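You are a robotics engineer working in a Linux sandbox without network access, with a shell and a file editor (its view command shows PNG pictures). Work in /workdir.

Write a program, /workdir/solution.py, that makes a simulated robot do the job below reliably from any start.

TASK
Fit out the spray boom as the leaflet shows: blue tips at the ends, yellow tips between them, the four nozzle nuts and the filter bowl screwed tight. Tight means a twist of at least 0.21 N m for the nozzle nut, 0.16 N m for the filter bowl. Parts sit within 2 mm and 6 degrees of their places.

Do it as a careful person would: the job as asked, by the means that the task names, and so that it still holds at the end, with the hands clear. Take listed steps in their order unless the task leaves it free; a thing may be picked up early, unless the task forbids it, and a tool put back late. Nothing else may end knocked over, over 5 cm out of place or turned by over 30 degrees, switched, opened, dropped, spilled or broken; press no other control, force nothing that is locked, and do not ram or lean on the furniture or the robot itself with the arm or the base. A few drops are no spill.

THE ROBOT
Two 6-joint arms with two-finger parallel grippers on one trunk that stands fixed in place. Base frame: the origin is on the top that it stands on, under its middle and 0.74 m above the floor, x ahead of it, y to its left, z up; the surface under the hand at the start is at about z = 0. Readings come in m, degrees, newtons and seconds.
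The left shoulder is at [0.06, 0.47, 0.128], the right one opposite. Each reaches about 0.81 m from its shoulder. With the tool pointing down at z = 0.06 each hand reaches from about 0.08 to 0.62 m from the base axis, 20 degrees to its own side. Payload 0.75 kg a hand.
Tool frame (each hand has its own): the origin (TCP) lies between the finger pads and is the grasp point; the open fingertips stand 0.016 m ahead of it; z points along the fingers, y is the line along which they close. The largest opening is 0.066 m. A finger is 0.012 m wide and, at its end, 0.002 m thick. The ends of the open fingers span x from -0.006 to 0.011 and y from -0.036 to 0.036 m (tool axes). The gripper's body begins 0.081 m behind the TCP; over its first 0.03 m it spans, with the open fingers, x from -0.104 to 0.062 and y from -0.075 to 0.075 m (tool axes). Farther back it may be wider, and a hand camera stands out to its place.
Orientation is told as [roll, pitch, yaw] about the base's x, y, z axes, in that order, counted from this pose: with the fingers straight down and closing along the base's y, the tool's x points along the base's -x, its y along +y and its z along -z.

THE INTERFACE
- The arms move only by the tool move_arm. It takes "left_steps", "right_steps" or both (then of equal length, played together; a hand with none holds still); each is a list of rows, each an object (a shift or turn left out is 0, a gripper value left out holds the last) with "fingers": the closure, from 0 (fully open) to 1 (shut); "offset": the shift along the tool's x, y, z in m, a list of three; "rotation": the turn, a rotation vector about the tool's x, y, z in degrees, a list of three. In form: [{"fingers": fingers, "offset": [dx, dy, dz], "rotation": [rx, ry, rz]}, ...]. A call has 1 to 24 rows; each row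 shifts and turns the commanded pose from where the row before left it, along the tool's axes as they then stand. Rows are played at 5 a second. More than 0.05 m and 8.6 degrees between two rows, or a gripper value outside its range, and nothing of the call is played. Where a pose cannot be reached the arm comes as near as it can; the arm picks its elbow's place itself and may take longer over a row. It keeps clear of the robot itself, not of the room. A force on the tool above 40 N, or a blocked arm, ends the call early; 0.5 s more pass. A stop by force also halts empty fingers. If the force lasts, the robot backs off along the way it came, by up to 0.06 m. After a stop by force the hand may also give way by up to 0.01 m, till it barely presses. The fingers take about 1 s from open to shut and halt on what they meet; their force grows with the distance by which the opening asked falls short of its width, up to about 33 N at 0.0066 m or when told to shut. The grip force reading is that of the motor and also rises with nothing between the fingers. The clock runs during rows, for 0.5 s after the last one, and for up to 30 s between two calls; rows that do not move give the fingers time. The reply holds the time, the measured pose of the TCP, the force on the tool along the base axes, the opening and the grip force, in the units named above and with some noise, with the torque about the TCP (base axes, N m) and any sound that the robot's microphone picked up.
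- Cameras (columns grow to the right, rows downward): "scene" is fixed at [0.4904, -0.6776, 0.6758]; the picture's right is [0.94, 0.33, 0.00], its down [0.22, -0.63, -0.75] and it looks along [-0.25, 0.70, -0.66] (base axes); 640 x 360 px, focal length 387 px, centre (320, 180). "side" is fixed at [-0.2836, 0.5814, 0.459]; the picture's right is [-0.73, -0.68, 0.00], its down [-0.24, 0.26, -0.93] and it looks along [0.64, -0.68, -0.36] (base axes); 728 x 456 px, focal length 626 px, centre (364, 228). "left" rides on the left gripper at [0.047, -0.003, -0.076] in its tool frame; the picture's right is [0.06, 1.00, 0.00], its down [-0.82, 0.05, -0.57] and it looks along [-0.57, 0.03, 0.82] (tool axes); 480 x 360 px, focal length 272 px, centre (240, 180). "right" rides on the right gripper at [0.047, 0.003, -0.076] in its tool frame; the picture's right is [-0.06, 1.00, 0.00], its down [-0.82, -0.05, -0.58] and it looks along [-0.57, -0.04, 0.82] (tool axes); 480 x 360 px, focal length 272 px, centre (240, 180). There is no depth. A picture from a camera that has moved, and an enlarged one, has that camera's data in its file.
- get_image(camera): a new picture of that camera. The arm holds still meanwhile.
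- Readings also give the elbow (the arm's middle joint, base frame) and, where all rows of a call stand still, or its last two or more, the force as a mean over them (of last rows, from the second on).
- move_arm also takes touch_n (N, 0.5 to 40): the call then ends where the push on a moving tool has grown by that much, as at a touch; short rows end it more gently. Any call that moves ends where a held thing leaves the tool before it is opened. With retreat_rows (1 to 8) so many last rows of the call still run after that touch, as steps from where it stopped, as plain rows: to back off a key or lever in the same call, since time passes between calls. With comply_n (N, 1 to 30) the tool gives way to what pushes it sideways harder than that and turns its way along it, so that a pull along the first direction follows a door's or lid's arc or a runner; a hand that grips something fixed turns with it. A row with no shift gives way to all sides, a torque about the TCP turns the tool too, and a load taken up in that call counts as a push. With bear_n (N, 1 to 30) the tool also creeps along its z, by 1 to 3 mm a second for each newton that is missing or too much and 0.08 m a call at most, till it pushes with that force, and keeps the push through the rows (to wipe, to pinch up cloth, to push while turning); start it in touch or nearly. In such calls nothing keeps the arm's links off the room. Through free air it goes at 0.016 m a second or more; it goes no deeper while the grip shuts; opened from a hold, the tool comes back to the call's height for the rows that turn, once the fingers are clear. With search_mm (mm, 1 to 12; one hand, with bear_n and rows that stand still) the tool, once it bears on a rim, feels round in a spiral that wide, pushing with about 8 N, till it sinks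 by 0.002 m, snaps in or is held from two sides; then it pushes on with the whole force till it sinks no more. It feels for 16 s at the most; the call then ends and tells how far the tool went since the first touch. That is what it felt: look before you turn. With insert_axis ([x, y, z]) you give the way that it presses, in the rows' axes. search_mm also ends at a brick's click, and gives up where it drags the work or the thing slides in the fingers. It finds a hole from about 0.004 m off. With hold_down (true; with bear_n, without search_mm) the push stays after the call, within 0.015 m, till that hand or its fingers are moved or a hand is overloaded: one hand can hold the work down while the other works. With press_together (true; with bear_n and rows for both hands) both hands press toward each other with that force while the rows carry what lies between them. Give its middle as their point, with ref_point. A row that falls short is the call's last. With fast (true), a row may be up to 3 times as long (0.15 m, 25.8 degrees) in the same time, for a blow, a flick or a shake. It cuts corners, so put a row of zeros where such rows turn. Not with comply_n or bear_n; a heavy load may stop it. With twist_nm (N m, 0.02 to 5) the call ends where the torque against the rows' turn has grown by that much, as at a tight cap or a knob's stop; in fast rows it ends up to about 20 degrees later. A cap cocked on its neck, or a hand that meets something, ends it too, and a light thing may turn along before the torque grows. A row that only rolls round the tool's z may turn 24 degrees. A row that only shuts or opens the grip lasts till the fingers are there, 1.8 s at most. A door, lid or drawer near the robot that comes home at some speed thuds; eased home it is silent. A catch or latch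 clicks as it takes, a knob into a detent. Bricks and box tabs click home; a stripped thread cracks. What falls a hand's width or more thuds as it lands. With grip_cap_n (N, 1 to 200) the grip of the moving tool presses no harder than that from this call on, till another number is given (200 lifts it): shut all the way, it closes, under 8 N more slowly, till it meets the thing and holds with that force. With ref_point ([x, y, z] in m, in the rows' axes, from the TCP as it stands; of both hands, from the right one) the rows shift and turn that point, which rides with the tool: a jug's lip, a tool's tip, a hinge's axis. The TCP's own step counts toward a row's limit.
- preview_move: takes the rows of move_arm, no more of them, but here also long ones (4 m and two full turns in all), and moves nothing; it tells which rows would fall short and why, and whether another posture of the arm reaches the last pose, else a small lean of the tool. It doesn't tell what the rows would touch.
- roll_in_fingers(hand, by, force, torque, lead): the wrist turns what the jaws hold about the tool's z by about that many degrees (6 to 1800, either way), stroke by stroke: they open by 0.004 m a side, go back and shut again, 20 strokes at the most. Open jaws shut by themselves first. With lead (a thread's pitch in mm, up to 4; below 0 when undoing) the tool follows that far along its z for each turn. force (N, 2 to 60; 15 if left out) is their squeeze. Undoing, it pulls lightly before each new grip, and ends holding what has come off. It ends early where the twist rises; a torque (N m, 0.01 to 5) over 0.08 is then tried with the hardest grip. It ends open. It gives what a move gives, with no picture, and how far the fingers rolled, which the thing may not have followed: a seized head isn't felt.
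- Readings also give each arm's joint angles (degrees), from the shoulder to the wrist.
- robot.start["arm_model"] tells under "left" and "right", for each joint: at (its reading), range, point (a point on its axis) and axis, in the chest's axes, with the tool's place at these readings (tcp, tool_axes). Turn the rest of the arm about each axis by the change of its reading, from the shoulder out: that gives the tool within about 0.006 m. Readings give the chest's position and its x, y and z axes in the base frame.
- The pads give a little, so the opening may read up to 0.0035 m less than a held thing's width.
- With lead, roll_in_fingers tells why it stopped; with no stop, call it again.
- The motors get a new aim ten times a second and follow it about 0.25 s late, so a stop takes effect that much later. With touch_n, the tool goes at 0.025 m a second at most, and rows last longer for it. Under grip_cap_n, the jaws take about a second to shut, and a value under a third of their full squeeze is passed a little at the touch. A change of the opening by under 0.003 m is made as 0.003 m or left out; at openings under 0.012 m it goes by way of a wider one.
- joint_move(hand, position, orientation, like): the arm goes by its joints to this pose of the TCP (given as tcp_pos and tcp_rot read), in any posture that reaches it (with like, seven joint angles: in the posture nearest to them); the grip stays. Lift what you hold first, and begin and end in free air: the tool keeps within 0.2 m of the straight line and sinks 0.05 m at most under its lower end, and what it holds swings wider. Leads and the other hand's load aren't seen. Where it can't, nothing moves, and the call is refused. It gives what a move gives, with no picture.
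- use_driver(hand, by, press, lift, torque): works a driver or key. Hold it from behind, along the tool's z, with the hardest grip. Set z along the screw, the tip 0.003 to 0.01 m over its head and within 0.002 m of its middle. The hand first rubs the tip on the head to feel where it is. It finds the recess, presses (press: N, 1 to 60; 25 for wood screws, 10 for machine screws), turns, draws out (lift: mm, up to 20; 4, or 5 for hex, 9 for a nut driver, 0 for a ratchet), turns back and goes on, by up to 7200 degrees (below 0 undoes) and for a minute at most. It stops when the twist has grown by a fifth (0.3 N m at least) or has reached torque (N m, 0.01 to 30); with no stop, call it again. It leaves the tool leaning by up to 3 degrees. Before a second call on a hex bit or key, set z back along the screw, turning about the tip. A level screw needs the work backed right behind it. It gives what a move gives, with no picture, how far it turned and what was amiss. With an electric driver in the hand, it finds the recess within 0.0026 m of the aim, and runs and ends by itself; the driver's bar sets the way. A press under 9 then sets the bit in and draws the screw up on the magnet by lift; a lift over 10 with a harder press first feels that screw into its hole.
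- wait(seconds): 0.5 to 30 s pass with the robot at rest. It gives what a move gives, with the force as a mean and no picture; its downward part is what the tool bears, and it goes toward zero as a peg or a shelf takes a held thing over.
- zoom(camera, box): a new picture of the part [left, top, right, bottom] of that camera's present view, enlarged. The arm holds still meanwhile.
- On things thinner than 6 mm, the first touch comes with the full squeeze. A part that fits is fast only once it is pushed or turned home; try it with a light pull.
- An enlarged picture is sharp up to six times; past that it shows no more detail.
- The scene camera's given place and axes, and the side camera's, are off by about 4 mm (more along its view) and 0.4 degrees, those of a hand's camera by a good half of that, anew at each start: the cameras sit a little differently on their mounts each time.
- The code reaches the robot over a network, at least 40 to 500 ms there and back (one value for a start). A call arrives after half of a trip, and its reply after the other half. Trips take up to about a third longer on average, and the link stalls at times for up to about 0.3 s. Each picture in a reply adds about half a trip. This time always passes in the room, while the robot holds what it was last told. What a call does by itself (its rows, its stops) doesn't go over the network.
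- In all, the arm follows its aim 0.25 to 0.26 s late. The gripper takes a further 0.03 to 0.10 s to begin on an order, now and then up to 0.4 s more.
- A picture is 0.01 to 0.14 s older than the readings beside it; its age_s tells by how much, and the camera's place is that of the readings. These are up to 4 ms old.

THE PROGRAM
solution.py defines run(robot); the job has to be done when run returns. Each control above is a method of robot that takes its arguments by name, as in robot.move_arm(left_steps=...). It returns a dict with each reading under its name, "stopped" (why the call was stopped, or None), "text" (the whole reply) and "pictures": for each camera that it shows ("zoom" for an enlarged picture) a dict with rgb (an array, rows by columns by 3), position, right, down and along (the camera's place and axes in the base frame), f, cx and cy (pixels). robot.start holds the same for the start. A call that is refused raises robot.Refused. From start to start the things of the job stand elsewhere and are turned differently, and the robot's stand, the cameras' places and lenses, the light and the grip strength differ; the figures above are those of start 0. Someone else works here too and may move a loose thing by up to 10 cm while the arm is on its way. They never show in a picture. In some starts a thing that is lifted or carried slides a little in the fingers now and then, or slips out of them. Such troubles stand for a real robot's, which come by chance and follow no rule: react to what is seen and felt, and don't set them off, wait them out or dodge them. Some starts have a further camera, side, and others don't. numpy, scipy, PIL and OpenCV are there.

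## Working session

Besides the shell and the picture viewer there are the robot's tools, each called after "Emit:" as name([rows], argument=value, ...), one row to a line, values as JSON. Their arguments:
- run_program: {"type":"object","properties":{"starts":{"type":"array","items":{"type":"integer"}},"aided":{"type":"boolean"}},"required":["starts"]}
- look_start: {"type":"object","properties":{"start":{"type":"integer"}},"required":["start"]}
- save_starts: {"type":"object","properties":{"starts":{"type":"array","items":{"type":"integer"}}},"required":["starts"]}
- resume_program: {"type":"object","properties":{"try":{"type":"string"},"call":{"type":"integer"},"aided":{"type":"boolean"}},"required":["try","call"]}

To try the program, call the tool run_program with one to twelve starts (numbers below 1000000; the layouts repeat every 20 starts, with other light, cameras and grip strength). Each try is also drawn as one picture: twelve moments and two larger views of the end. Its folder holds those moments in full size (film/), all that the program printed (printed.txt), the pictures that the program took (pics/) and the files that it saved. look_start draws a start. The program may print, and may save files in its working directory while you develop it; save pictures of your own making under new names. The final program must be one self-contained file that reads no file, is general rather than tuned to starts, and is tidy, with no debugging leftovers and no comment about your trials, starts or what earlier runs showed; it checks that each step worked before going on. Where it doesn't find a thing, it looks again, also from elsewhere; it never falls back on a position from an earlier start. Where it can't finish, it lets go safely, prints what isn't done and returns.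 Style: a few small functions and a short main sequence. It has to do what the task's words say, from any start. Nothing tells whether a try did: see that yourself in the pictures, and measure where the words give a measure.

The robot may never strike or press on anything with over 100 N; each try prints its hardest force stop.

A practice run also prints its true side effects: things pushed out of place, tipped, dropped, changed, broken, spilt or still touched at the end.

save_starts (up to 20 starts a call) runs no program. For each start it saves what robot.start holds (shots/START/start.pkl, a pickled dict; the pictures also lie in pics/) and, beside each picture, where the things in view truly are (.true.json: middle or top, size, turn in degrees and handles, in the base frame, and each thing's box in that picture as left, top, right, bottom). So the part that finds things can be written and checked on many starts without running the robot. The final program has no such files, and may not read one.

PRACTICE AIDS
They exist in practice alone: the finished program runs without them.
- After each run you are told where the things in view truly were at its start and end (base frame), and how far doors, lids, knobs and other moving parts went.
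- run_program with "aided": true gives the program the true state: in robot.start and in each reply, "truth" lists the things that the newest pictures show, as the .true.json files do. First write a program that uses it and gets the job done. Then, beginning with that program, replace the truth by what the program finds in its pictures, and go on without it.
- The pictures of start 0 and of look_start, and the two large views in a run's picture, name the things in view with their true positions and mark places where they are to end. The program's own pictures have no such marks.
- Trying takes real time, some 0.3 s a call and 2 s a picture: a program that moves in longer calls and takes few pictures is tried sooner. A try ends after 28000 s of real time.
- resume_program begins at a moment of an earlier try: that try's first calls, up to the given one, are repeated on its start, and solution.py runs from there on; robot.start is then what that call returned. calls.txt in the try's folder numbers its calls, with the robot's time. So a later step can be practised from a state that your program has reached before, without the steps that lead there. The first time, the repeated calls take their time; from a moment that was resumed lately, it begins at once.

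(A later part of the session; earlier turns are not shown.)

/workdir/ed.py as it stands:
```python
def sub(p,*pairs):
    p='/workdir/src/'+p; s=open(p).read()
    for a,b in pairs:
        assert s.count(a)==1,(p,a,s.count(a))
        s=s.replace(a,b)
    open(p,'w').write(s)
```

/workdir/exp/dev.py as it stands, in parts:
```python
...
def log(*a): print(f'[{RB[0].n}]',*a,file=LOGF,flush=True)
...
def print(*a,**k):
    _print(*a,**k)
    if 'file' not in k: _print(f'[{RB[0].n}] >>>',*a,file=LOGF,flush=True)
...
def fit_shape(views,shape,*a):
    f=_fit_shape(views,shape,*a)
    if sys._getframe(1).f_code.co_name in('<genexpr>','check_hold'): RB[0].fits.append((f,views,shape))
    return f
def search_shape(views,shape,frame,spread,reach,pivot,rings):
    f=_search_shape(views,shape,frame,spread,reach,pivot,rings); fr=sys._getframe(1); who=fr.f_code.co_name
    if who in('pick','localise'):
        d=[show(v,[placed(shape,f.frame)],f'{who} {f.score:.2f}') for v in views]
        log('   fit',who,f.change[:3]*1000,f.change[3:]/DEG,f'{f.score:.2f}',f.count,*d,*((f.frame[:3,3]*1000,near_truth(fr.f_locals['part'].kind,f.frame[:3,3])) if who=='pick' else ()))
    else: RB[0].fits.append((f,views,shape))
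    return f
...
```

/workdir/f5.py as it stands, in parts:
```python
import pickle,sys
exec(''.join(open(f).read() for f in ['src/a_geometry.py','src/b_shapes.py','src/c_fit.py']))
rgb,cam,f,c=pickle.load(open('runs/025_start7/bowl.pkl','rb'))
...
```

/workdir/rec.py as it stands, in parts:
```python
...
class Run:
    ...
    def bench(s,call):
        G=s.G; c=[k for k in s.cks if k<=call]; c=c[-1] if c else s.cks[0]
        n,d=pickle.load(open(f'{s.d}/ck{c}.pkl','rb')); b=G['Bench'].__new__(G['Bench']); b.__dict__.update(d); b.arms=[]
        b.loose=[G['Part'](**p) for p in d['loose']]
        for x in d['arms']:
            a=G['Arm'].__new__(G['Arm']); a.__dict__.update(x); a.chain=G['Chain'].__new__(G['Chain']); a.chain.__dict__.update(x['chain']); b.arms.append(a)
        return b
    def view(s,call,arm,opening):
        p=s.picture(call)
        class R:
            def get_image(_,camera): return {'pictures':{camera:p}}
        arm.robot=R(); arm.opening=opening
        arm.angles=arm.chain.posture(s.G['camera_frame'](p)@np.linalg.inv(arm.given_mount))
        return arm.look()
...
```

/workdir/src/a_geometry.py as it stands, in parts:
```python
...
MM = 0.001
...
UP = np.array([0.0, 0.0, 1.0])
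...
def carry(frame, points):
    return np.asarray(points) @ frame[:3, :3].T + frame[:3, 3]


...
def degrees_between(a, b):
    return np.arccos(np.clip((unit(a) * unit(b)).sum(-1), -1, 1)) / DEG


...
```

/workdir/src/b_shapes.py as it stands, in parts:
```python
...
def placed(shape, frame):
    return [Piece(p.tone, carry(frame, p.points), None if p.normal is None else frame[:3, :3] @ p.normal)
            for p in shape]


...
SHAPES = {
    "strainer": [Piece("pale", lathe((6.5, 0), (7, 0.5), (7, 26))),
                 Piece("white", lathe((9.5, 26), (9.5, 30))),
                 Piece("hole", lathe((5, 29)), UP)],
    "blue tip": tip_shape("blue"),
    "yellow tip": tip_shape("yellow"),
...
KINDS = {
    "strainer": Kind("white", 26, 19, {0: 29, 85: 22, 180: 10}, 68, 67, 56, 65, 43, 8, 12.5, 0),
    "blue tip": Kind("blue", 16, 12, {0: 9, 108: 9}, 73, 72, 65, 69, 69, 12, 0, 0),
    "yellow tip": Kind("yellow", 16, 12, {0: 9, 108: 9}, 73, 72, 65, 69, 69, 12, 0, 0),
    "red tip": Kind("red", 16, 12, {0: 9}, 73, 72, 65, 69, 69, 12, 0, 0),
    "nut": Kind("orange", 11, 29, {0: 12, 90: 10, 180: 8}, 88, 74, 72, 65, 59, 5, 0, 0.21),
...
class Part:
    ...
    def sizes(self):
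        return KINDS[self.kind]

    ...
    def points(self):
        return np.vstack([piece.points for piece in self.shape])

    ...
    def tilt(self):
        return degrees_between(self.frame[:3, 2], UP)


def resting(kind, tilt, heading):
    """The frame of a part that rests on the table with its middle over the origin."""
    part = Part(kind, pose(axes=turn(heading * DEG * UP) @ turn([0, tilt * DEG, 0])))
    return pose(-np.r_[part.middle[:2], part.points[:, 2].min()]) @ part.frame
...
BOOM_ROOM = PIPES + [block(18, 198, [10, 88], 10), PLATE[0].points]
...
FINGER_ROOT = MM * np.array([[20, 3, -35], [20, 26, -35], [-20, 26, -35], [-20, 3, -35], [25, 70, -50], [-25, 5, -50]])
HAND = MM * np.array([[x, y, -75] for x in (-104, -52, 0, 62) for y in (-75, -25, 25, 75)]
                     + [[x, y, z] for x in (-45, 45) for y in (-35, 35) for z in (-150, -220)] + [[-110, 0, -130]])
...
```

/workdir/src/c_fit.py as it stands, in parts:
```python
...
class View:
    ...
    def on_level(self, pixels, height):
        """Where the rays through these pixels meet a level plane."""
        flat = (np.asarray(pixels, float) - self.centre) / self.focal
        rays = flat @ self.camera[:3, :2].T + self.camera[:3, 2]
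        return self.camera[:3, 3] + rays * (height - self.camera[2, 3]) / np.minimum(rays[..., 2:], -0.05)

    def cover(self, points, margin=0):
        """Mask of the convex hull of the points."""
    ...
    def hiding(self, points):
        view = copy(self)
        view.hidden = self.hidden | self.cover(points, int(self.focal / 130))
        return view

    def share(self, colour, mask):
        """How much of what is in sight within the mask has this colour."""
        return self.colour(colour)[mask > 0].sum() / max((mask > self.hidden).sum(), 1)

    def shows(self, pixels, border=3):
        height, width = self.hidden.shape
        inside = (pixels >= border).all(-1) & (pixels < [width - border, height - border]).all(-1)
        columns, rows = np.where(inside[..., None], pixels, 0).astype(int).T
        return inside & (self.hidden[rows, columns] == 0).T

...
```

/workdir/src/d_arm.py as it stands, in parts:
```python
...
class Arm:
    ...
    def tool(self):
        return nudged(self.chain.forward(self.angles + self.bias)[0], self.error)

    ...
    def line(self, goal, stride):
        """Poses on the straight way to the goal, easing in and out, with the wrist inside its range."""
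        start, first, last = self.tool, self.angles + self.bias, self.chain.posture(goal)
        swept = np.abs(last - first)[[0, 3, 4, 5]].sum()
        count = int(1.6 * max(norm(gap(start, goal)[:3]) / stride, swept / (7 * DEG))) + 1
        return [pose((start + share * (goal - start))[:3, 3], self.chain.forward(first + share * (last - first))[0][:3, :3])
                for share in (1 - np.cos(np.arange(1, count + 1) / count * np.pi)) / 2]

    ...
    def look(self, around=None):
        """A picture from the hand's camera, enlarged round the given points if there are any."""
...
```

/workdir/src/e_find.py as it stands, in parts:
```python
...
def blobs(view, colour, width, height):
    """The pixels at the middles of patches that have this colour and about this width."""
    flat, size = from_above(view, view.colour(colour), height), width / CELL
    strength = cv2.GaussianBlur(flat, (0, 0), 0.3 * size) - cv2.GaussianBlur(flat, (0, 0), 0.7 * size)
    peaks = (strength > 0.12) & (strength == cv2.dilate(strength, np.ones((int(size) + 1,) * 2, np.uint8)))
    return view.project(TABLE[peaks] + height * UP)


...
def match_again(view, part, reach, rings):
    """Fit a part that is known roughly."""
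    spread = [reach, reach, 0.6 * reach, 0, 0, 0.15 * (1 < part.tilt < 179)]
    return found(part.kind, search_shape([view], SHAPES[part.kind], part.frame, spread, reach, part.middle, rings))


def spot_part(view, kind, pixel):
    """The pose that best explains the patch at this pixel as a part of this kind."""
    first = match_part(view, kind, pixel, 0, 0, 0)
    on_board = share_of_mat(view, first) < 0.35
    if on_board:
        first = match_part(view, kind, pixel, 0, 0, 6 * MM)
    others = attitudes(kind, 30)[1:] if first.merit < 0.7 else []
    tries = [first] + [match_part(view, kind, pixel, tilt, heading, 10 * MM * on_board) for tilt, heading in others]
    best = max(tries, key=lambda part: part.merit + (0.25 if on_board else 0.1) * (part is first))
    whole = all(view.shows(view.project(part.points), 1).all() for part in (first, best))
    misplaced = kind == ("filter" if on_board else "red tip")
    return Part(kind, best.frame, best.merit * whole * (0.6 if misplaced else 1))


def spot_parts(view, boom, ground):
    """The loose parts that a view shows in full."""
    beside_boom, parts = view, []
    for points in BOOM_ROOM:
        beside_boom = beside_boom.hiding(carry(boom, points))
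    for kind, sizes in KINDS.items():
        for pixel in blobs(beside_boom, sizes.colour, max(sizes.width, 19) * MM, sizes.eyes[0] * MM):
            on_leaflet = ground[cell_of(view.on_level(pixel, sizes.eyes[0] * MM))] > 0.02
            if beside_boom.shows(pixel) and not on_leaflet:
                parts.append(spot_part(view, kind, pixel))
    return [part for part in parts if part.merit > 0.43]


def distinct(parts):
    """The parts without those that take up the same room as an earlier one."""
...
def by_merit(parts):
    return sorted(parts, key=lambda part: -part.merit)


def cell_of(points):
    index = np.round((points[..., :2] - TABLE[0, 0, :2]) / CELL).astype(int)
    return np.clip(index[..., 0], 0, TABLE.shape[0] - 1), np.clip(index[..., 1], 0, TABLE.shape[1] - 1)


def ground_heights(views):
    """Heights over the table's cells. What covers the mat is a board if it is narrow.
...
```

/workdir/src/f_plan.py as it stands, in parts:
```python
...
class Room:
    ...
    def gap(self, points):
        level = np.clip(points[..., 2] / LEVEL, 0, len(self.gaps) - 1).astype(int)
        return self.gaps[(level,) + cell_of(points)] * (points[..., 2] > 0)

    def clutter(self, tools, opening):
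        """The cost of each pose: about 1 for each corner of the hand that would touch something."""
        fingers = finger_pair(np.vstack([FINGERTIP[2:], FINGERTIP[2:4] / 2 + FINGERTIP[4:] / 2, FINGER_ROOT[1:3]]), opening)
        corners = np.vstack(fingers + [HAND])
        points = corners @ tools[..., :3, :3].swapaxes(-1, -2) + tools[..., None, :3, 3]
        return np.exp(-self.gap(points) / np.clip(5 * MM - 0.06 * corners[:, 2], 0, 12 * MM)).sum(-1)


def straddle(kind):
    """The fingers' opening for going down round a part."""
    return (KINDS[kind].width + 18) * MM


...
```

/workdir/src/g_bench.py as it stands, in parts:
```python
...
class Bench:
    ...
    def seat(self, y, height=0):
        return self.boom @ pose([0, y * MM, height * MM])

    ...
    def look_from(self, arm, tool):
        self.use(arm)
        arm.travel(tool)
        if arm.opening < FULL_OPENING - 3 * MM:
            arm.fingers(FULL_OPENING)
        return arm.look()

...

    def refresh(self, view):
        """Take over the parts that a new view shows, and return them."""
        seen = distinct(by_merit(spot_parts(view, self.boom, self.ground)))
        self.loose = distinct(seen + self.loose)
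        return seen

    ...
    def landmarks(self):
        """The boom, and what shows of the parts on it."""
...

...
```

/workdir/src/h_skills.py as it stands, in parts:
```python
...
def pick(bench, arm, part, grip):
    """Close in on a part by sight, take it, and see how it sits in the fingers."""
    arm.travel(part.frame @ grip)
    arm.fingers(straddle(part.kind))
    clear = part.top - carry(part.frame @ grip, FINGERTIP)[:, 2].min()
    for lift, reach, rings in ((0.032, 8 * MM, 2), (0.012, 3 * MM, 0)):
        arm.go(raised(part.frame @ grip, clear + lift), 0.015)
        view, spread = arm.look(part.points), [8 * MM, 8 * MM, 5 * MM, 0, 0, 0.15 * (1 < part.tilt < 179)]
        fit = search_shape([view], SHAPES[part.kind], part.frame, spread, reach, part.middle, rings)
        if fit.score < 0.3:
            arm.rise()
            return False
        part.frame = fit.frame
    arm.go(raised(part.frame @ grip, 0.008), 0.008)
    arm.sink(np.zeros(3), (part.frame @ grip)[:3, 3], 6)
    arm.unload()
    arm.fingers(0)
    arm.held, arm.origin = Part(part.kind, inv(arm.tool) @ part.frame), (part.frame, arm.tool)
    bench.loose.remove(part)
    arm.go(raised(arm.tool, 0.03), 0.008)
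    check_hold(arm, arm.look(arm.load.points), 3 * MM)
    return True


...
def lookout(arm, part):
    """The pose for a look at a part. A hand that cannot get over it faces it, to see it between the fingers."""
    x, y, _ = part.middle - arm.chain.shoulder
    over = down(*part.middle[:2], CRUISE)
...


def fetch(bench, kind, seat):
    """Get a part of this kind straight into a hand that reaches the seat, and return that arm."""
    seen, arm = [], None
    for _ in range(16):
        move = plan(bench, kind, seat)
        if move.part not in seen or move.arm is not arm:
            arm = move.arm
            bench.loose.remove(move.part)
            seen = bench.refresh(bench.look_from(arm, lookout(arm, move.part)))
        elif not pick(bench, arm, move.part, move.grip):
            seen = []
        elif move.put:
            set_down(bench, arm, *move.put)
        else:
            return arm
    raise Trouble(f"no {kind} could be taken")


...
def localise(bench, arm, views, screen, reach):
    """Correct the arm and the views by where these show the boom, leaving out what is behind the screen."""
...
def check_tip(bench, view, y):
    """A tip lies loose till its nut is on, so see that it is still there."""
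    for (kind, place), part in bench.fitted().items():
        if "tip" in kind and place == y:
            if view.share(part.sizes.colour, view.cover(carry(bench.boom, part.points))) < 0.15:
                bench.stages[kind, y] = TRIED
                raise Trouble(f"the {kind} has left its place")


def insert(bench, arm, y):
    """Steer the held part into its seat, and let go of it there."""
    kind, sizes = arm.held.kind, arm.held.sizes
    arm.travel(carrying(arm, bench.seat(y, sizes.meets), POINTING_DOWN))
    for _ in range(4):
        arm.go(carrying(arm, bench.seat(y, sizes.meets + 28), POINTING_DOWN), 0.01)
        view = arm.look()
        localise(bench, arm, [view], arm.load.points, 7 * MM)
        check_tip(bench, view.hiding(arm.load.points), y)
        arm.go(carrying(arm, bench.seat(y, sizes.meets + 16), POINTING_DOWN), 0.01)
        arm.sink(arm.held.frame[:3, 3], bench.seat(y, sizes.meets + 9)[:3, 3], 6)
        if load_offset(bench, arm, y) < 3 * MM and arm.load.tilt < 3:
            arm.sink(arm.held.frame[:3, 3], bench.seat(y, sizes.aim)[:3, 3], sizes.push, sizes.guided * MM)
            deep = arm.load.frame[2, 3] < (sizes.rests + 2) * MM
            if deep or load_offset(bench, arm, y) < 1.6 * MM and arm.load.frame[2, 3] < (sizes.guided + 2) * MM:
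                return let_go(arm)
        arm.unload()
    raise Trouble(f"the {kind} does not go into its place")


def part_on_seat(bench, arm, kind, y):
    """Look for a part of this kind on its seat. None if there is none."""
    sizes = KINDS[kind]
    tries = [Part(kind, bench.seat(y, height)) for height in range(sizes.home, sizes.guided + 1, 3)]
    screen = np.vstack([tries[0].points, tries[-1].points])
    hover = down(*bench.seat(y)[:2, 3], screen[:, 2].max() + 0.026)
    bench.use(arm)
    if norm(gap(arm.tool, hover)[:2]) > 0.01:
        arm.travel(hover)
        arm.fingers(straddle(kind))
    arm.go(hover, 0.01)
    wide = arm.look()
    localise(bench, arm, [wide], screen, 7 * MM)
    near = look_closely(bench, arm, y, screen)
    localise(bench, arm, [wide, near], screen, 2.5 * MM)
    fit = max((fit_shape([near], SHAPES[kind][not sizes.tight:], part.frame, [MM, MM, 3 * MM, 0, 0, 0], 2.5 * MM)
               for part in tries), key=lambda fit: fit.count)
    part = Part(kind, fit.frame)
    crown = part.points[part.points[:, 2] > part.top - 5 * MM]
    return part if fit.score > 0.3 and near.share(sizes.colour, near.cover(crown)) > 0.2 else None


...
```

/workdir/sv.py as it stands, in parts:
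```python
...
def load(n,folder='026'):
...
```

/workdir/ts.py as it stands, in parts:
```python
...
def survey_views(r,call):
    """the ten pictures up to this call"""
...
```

```bash
cd /workdir && cat > tm.py <<'E'
from ts import *
KN={'tip strainer':'strainer','blue spray tip':'blue tip','yellow spray tip':'yellow tip','red spray tip':'red tip','nozzle nut':'nut','line filter':'filter','filter bowl':'bowl'}
def truth(s):
    T={}
    for f in glob.glob(f'shots/{s%20}/pics/*.true.json'):
        for t in json.load(open(f))['things']:
            if t['name'] in KN: T[tuple(t['centre'])]=KN[t['name']]
    return T
def one(d,call=None,extra={}):
    r=Run(d,G); call=call or int(next(re.match(r'\[(\d+)\] survey',l)[1] for l in r.log if re.match(r'\[(\d+)\] survey',l)))
    b,V=survey_views(r,call); ground=ground_heights([v for c,v in V]); T=truth(int(d.split('start')[1])); T.update(extra); out=[]; t0=time.time(); t1=0
    for c,v in V:
        bb=v
        for p in BOOM_ROOM: bb=bb.hiding(carry(b.boom,p))
        for kind,s in KINDS.items():
            for q in blobs(bb,s.colour,max(s.width,19)*MM,s.eyes[0]*MM):
                if ground[cell_of(v.on_level(q,s.eyes[0]*MM))]>.02 or not bb.shows(q): continue
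                a=spot_part(v,kind,q); t=time.time()
                a2=match_again(v,a,4*MM,0) if .2<a.merit<.7 and 1<a.tilt<179 else a; t1+=time.time()-t
                real=any(k==kind and norm(np.array(p[:2])-a.points.mean(0)[:2])<.028 for p,k in T.items())
                out.append((d[-3:],c,kind,real,round(a.tilt),a.merit,a2.merit,(a.middle*1000).round()))
    print(d,len(out),f'{time.time()-t0:.0f}s {t1:.0f}s',flush=True); return out
if __name__=='__main__':
    O=[]
    for d in sorted(glob.glob('runs/032_*'))[int(sys.argv[1])::2]: O+=one(d)
    if sys.argv[1]=='0':
        for c in (380,415,452): O+=one('runs/032_start242',max(int(m[1]) for l in open('runs/032_start242/log.txt') if (m:=re.match(r'\[(\d+)\] survey',l)) and int(m[1])<=c+5),{(.188,-.054,0):'strainer',(.238,-.016,0):'filter'})
    else: O+=one('runs/032_start250',226,{(.14,.302,0):'strainer'})
    pickle.dump(O,open(f'/tmp/tm{sys.argv[1]}.pkl','wb'))
E
(OMP_NUM_THREADS=1 python3 tm.py 0 & OMP_NUM_THREADS=1 python3 tm.py 1; wait)
python3 - <<'E'
import pickle,numpy as np
O=pickle.load(open('/tmp/tm0.pkl','rb'))+pickle.load(open('/tmp/tm1.pkl','rb'))
for real in (True,False):
  for k in ('strainer','bowl','filter','nut','blue tip','yellow tip'):
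    o=[x for x in O if x[3]==real and x[2]==k and 1<x[4]<179 and x[5]>.2]
    if o: print(real,k,len(o),np.percentile([x[5] for x in o],[10,30,50,70,90,100]).round(2),np.percentile([x[6] for x in o],[10,30,50,70,90,100]).round(2))
for x in O:
    if not x[3] and max(x[5],x[6])>.47 and x[2]!='red tip': print(x[:5],round(x[5],2),round(x[6],2),x[7])
E
```

```text
runs/032_start240 179 15s 1s
runs/032_start242 236 24s 4s
runs/032_start243 241 22s 2s
runs/032_start247 215 18s 2s
runs/032_start248 182 15s 2s
runs/032_start250 181 15s 1s
runs/032_start253 185 16s 2s
runs/032_start255 161 14s 2s
runs/032_start256 228 20s 2s
runs/032_start257 221 20s 2s
runs/032_start258 191 17s 2s
runs/032_start259 194 17s 2s
runs/032_start250 163 17s 2s
runs/032_start242 196 22s 3s
runs/032_start242 215 22s 4s
runs/032_start242 234 23s 3s
True strainer 4 [0.69 0.72 0.75 0.78 0.82 0.84] [0.69 0.72 0.75 0.78 0.82 0.84]
True bowl 33 [0.3  0.45 0.71 0.8  0.92 0.95] [0.31 0.59 0.72 0.8  0.92 0.95]
True filter 11 [0.3  0.69 0.78 0.79 0.8  0.81] [0.67 0.69 0.78 0.79 0.8  0.81]
False strainer 287 [0.22 0.27 0.3  0.34 0.39 0.59] [0.22 0.27 0.31 0.35 0.39 0.59]
False bowl 47 [0.2  0.21 0.22 0.24 0.33 0.42] [0.2  0.21 0.23 0.25 0.36 0.47]
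False blue tip 8 [0.29 0.32 0.33 0.36 0.39 0.4 ] [0.3  0.33 0.35 0.37 0.39 0.41]
('240', 38, 'strainer', False, 85) 0.44 0.53 [ 184. -209.    9.]
('242', 359, 'strainer', False, 85) 0.59 0.59 [252.   2.  10.]
('242', 372, 'strainer', False, 85) 0.49 0.49 [ 308. -122.    9.]
('242', 393, 'strainer', False, 85) 0.49 0.54 [253.   1.  10.]
('242', 395, 'strainer', False, 85) 0.44 0.48 [250.   1.   9.]
('242', 444, 'strainer', False, 85) 0.51 0.55 [255.   4.  10.]
('242', 35, 'strainer', False, 85) 0.53 0.53 [ 311. -123.   10.]
('242', 37, 'strainer', False, 85) 0.49 0.48 [117. 165.  10.]
('242', 43, 'strainer', False, 85) 0.51 0.51 [ 285. -127.    9.]
('250', 36, 'strainer', False, 85) 0.45 0.5 [ 417. -127.   10.]
```

```bash
cd /workdir && cat > /tmp/e2.py <<'E'
from ed import sub
sub('e_find.py',
('''    whole = all(view.shows''','''    if 1 < best.tilt < 179 and 0.25 < best.merit < 0.7:
        best = match_again(view, best, 4 * MM, 0)
    whole = all(view.shows'''),
('part.merit > 0.43]','part.merit > 0.47]'))
sub('g_bench.py',
('''    def refresh(self, view):
        """Take over the parts that a new view shows, and return them."""
        seen = distinct(by_merit(spot_parts(view, self.boom, self.ground)))
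        self.loose = distinct(seen + self.loose)
''','''    def refresh(self, view, sought):
        """Take over the parts that a new view shows, and return them. The sought one is dropped if it isn't there."""
        again = match_again(view, sought, 8 * MM, 1)
        seen = distinct(by_merit(spot_parts(view, self.boom, self.ground) + ([again] if again.merit > 0.6 else [])))
        self.loose = distinct(seen + [part for part in self.loose if part is not sought])
'''))
sub('h_skills.py',
('''            bench.loose.remove(move.part)
            seen = bench.refresh(bench.look_from(arm, lookout(arm, move.part)))
''','''            seen = bench.refresh(bench.look_from(arm, lookout(arm, move.part)), move.part)
'''),
('''        view, spread = arm.look(part.points), [8 * MM, 8 * MM, 5 * MM, 0, 0, 0.15 * (1 < part.tilt < 179)]
''','''        view, spread = arm.look(part.points), [8 * MM, 8 * MM, 5 * MM, 0, 0, 0.15 * part.lies]
'''),
('''            if view.share(part.sizes.colour, view.cover(carry(bench.boom, part.points))) < 0.15:
''','''            mask = view.cover(carry(bench.boom, part.points))
            if (mask > view.hidden).sum() > mask.sum() / 4 and view.share(part.sizes.colour, mask) < 0.15:
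'''),
('''            deep = arm.load.frame[2, 3] < (sizes.rests + 2) * MM
''','''            deep = arm.load.frame[2, 3] < (max(sizes.rests, sizes.aim) + 2) * MM
'''))
sub('e_find.py',('0.15 * (1 < part.tilt < 179)]','0.15 * part.lies]'),('if 1 < best.tilt < 179 and','if best.lies and'))
sub('b_shapes.py',('''        return degrees_between(self.frame[:3, 2], UP)
''','''        return degrees_between(self.frame[:3, 2], UP)

    @property
    def lies(self):
        return 45 < self.tilt < 135
'''),
('''HAND = MM * np.array([[x, y, -75] for x in (-104, -52, 0, 62) for y in (-75, -25, 25, 75)]''',
 '''HAND = MM * np.array([[x, y, -75] for x in (-104, -52, 0, 62) for y in range(-75, 76, 30)]'''))
sub('f_plan.py',
('''        """The cost of each pose: about 1 for each corner of the hand that would touch something."""''',
 '''        """The cost of each pose: it grows as the hand comes near things, and steeply if it would touch one."""'''),
('''        return np.exp(-self.gap(points) / np.clip(5 * MM - 0.06 * corners[:, 2], 0, 12 * MM)).sum(-1)
''','''        nearness = np.exp(-self.gap(points) / np.clip(5 * MM - 0.06 * corners[:, 2], 0, 12 * MM))
        return nearness.sum(-1) + 8 * nearness.max(-1) ** 3
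'''))
E
python3 /tmp/e2.py; grep -h -E "sink .*\(to 72" runs/032_*/log.txt | awk '{print $3, $(NF-8), $(NF-7)}' | sed -E 's/.*->([0-9.]+) .*/\1/' | sort -n | awk '{a[NR]=$1} END{print NR, a[1], a[int(NR*.1)], a[int(NR/2)], a[int(NR*.9)], a[NR-2],a[NR-1],a[NR]}'; grep -h "tipshare" runs/032_*/log.txt | awk '{print $3}' | sort -n | head -5; cat tf.py | head -30
```

```text
76 69.9 70.8 71.7 72.4 84.1 87.9 97.7
0.44
0.45
0.49
0.50
0.71
from ts import *
def marks(v,part,tag):
    p,n,t=outline(v,part.shape); px=v.project(p); off=edge_offsets(v,px,n,t,2.5); k=6; x,y=np.clip(v.project(part.points.mean(0)).astype(int),40,[440,320])
    im=cv2.resize(show(G,v,[])[y-40:y+40,x-40:x+40],None,fx=k,fy=k,interpolation=cv2.INTER_CUBIC)
    for u,o,nn in zip(px,off,n):
        q=((u-[x-40,y-40])*k).astype(int).tolist(); cv2.circle(im,q,2,(255,0,0) if abs(o)<1 else (0,255,255) if o==o else (255,0,255),-1)
    cv2.putText(im,tag,(4,20),0,.6,(0,255,255),1); return im
kind=sys.argv[1]; ims=[]; M=[]
for d in sorted(glob.glob('runs/029_*')):
    r=Run(d,G); b,V=survey_views(r,r.cks[0]); f=[p for p in b.loose if p.kind==kind]
    if not f: print(d,'none'); continue
    s=KINDS[kind]; got=[]
    for c,v in V:
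        u=v.project(f[0].middle)
        got+=[(spot_part(v,kind,q),v) for q in blobs(v,s.colour,max(s.width,19)*MM,s.eyes[0]*MM) if norm(q-u)<20 and v.shows(q)]
    got=[g for g in got if g[0].merit>0]; M.append([round(float(g[0].merit),2) for g in got]); p,v=min(got,key=lambda g:g[0].merit); ims.append(marks(v,p,f'{d[-3:]} {p.merit:.2f}'))
print(M); cv2.imwrite('v/a.png',np.vstack([np.hstack(ims[i:i+4]) for i in(0,4)]))
```

```bash
cd /workdir && cat > /tmp/e3.py <<'E'
from ed import sub
sub('h_skills.py',
('''def part_on_seat(bench, arm, kind, y):
    """Look for a part of this kind on its seat. None if there is none."""
''','''def match_on_seat(view, tries):
    """The part that the view shows at about one of the tried poses, or cocked beside it. None if there is none."""
    kind, sizes = tries[0].kind, tries[0].sizes
    straight, cocked = (max((fit_shape([view], SHAPES[kind][not sizes.tight:], part.frame, [side, side, 3 * MM, 0, 0, 0], 2.5 * side)
                             for part in tries), key=lambda fit: fit.count) for side in (MM, 2 * MM))
    fit = cocked if cocked.count > 1.3 * straight.count else straight
    part = Part(kind, fit.frame)
    crown = part.points[part.points[:, 2] > part.top - 5 * MM]
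    return part if fit.score > (0.3 if view.share(sizes.colour, view.cover(crown)) > 0.2 else 0.7) else None


def part_on_seat(bench, arm, kind, y):
    """Look for a part of this kind on its seat. None if there is none."""
'''),
('''    fit = max((fit_shape([near], SHAPES[kind][not sizes.tight:], part.frame, [MM, MM, 3 * MM, 0, 0, 0], 2.5 * MM)
               for part in tries), key=lambda fit: fit.count)
    part = Part(kind, fit.frame)
    crown = part.points[part.points[:, 2] > part.top - 5 * MM]
    return part if fit.score > 0.3 and near.share(sizes.colour, near.cover(crown)) > 0.2 else None
''','''    return match_on_seat(near, tries)
'''))
E
python3 /tmp/e3.py; cat > tn.py <<'E'
from tl import *
def test(d,c,kind,y,line):
    r=RUN.setdefault(d,None) or Run(d,G); RUN[d]=r; b=r.bench(c-1); arm=b.arms['right' in r.pic[c-1]]
    wide=r.view(c-1,arm,straddle(kind)); near=r.view(c,arm,straddle(kind)); s=KINDS[kind]
    tries=[Part(kind,b.seat(y,h)) for h in range(s.home,s.guided+1,3)]; screen=np.vstack([tries[0].points,tries[-1].points])
    try:
        fit=search_shape([wide.hiding(screen)],placed(b.landmarks(),b.boom),np.eye(4),[7*MM]*3+[21*MM]*3,7*MM,arm.tool[:3,3],2)
        for v in(wide,near): v.camera=inv(fit.frame)@v.camera
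        localise(b,arm,[wide,near],screen,2.5*MM)
    except Trouble: return print(d,c,'lost')
    F=[max((fit_shape([near],SHAPES[kind][not s.tight:],p.frame,[side,side,3*MM,0,0,0],2.5*side) for p in tries),key=lambda f:f.count) for side in(MM,2*MM)]
    p=match_on_seat(near,tries)
    print(d[-3:],c,kind,*[f'{f.score:.2f}/{f.count} {(f.frame-b.seat(y))[:3,3]*1000}' for f in F],'->',p and round(p.frame[2,3]*1000,1),'|',line[-45:].strip(),flush=True)
RUN={}; seen=set()
for d in ['runs/029_start229','runs/032_start255','runs/032_start242','runs/032_start250','runs/029_start223','runs/029_start228']:
    for l in open(d+'/log.txt'):
        h=re.match(r'\[(\d+)\] ===== (\w+) (.*?) (-?\d+) clock',l)
        if h: step=h[3],int(h[4])
        m=re.match(r'\[(\d+)\]   height .*? ([\d.]+) share ([\d.]+) (\w+) .*tilt (\d+)',l)
        if m:
            key=(d,step[0].split()[-1],m[4],4<int(m[5])<30 and m[1],float(m[2])>.9 and m[4]=='False')
            if key not in seen: seen.add(key); test(d,int(m[1]),*step,l)
E
timeout 550 python3 tn.py
```

```text
229 91 strainer 0.99/120 [ 1.  -0.2 61.2] 0.99/119 [ 1.4 -0.2 60.4] -> 61.2 | True d10 truth [ 155. -180.] foot 62 tilt 1
229 264 strainer 0.21/25 [ 0.   0.1 48.9] 0.22/26 [-0.3  1.6 46. ] -> None | False d50 truth [155. -63.] foot 60 tilt 16
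229 298 strainer 0.20/24 [ 0.2  0.2 48.8] 0.18/22 [ 1.   1.2 42.2] -> None | False d54 truth [155. -63.] foot 60 tilt 16
229 453 strainer 0.84/101 [ 0.   2.5 56.8] 0.86/104 [ 0.3  2.6 56.2] -> 56.8 | 70 True d89 truth [155. -58.] foot 55 tilt 5
229 456 strainer 0.84/101 [-0.   2.6 56.9] 0.88/105 [ 0.4  2.7 56. ] -> 56.9 | 66 True d93 truth [155. -58.] foot 55 tilt 5
229 520 strainer 0.37/45 [ 0.  -0.5 43.3] 0.40/48 [-0.5 -0.6 44.5] -> None | False d101 truth [155. -59.] foot 43 tilt 1
229 641 blue tip 0.93/78 [ 1.3  0.2 65.3] 0.94/79 [ 1.4  0.2 65. ] -> 65.3 | True d127 truth [ 155. -179.] foot 69 tilt 0
229 1078 nut 0.74/106 [ 0.9 -0.5 63.9] 0.75/107 [ 0.9 -0.5 63.8] -> 63.9 | True d198 truth [ 155. -180.] foot 65 tilt 0
229 1661 filter 0.70/65 [-0.  -0.6 44.9] 0.69/65 [ 0.  -0.6 44.7] -> 44.9 | 6 True d237 truth [155.   0.] foot 44 tilt 1
229 1746 bowl 0.56/115 [-0.9 -0.1 47.4] 0.56/115 [-1.  -0.1 47.5] -> 47.4 | 4 True d255 truth [155.   0.] foot 47 tilt 0
255 82 strainer 0.82/98 [ 2.1  0.1 63.3] 0.90/108 [ 2.4  0.1 62.7] -> 63.3 | True d10 truth [ 255. -280.] foot 64 tilt 1
255 257 strainer 0.17/20 [ 0.3  1.2 57.8] 0.80/97 [-0.5  4.6 61.1] -> 61.1 | alse d44 truth [ 255. -158.] foot 58 tilt 11
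255 289 strainer 0.17/21 [ 0.2  1.1 58.2] 0.78/94 [-0.5  4.6 61.1] -> 61.1 | alse d48 truth [ 255. -158.] foot 58 tilt 11
255 424 strainer 0.34/41 [ 0.   1.9 64.1] 0.77/92 [ 3.   2.5 55.8] -> 55.8 | True d77 truth [ 256. -159.] foot 54 tilt 10
255 427 strainer 0.37/45 [-0.1  1.9 63.3] 0.80/96 [ 3.   2.4 55.1] -> 55.1 | True d81 truth [ 256. -159.] foot 54 tilt 10
255 499 strainer 0.95/115 [ 0.1 -0.2 63.9] 0.95/114 [ 0.2 -0.2 63.8] -> 63.9 | 0 False d96 truth [255. -40.] foot 62 tilt 1
255 648 blue tip 1.00/83 [ 1.7  0.2 68.4] 1.00/82 [ 1.9  0.2 67.9] -> 68.4 | True d123 truth [ 255. -279.] foot 69 tilt 1
255 679 blue tip 0.06/5 [-0.4 -0.4 67.2] 0.07/6 [-1.7 -0.4 67.4] -> None | alse d127 truth [ 255. -279.] foot 69 tilt 1
255 1118 nut 0.76/106 [ 1.8  0.2 64.8] 0.76/107 [ 1.9  0.2 64.6] -> 64.8 | True d217 truth [ 255. -280.] foot 65 tilt 0
255 1750 filter 0.65/60 [-0.1  0.7 44.3] 0.65/60 [-0.1  0.7 44.3] -> 44.3 | 6 True d260 truth [255. -99.] foot 44 tilt 0
255 1870 bowl 0.57/117 [-1.   0.2 47.6] 0.56/115 [-1.   0.2 47.6] -> 47.6 | True d278 truth [ 255. -100.] foot 47 tilt 0
242 92 strainer 0.73/88 [ 2.8 -0.5 60.8] 0.78/94 [ 3.2 -0.5 60. ] -> 60.8 | True d10 truth [ 106. -230.] foot 61 tilt 3
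242 333 strainer 0.29/35 [-0.1 -0.5 46.4] 0.33/40 [-0.8 -0.8 42.4] -> None | False d52 truth [189. -26.] foot -5 tilt 86
242 691 blue tip 0.99/81 [ 1.8 -0.4 67.7] 1.00/81 [ 2.  -0.4 67.4] -> 67.7 | True d104 truth [ 106. -230.] foot 69 tilt 1
242 1160 nut 0.03/4 [-0.   0.3 58.3] 0.04/5 [-1.5  0.2 57.2] -> None | 5 False d199 truth [282. 143.] foot 0 tilt 0
242 1465 nut 0.68/97 [ 0.3 -0.2 67. ] 0.68/97 [ 0.3 -0.2 67. ] -> 67.0 | True d266 truth [ 105. -230.] foot 65 tilt 0
242 2046 filter 0.05/5 [ 0.2 -0.3 50.3] 0.05/5 [ 0.4 -0.3 49.9] -> None | False d300 truth [238. -16.] foot -1 tilt 90
242 2177 filter 0.72/67 [ 0.2  1.1 44.6] 0.72/67 [ 0.2  1.1 44.6] -> 44.6 | 6 True d317 truth [105. -49.] foot 44 tilt 0
242 2234 bowl 0.11/22 [ 0.4  0.2 43.1] 0.11/21 [ 0.3  0.4 42.8] -> None | lse d325 truth [ 295. -125.] foot -1 tilt 92
242 2394 bowl 0.51/105 [-1.   0.4 47.5] 0.51/106 [-1.1  0.4 47.9] -> 47.5 | 1 True d345 truth [105. -50.] foot 47 tilt 0
250 80 strainer 0.86/104 [ 2.3  0.1 66.1] 0.97/117 [ 2.6  0.1 65.6] -> 66.1 | True d10 truth [ 206. -230.] foot 66 tilt 1
250 231 strainer 0.22/27 [ 0.2 -0.1 43. ] 0.23/28 [-0.7 -0.1 45. ] -> None | False d34 truth [ 205. -230.] foot 43 tilt 1
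250 800 blue tip 1.00/83 [ 0.3  0.7 68.5] 1.00/83 [ 0.4  0.7 68.5] -> 68.5 | True d114 truth [ 206. -230.] foot 69 tilt 1
250 1185 nut 0.02/3 [-0.  -0.  58.8] 0.04/6 [-1.5  0.5 57.5] -> None | 5 False d188 truth [296. -23.] foot 0 tilt 0
223 110 strainer 0.98/118 [ 0.4 -0.3 62.5] 0.98/118 [ 0.3 -0.3 62.6] -> 62.5 | True d17 truth [ 154. -230.] foot 63 tilt 2
223 286 strainer 0.35/42 [-0.1 -0.2 43.7] 0.38/46 [-0.1 -0.2 43.5] -> None | 00 False d42 truth [101. 200.] foot 0 tilt 0
223 587 blue tip 1.00/83 [ 0.6  0.7 67.9] 1.00/83 [ 0.7  0.7 67.8] -> 67.9 | True d107 truth [ 154. -229.] foot 69 tilt 1
223 899 blue tip 0.08/7 [-0.7  0.  66.3] 0.06/5 [ 0.8  0.2 72.9] -> None | 3 False d158 truth [  0. 191.] foot 0 tilt 0
223 1013 nut 0.01/2 [-0.4  0.1 57.4] 0.13/18 [-1.9  3.2 56.7] -> None | 7 False d181 truth [341. 174.] foot 0 tilt 0
228 134 strainer 0.46/55 [-0.5 -0.3 43.6] 0.47/57 [-0.5 -0.4 43.5] -> None | False d14 truth [ 331. -137.] foot 0 tilt 0
228 180 strainer 0.96/115 [ 1.1  0.4 65.1] 0.97/116 [ 1.2  0.4 64.9] -> 65.1 | True d28 truth [ 155. -229.] foot 66 tilt 1
228 506 blue tip 1.00/82 [ 1.1  0.4 65.7] 1.00/82 [ 1.2  0.4 65.5] -> 65.7 | True d94 truth [ 155. -229.] foot 69 tilt 1
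228 829 blue tip 0.05/4 [ 0.3  0.3 73.5] 0.05/4 [ 0.7  0.4 72.8] -> None | alse d145 truth [213. 257.] foot -6 tilt 108
```

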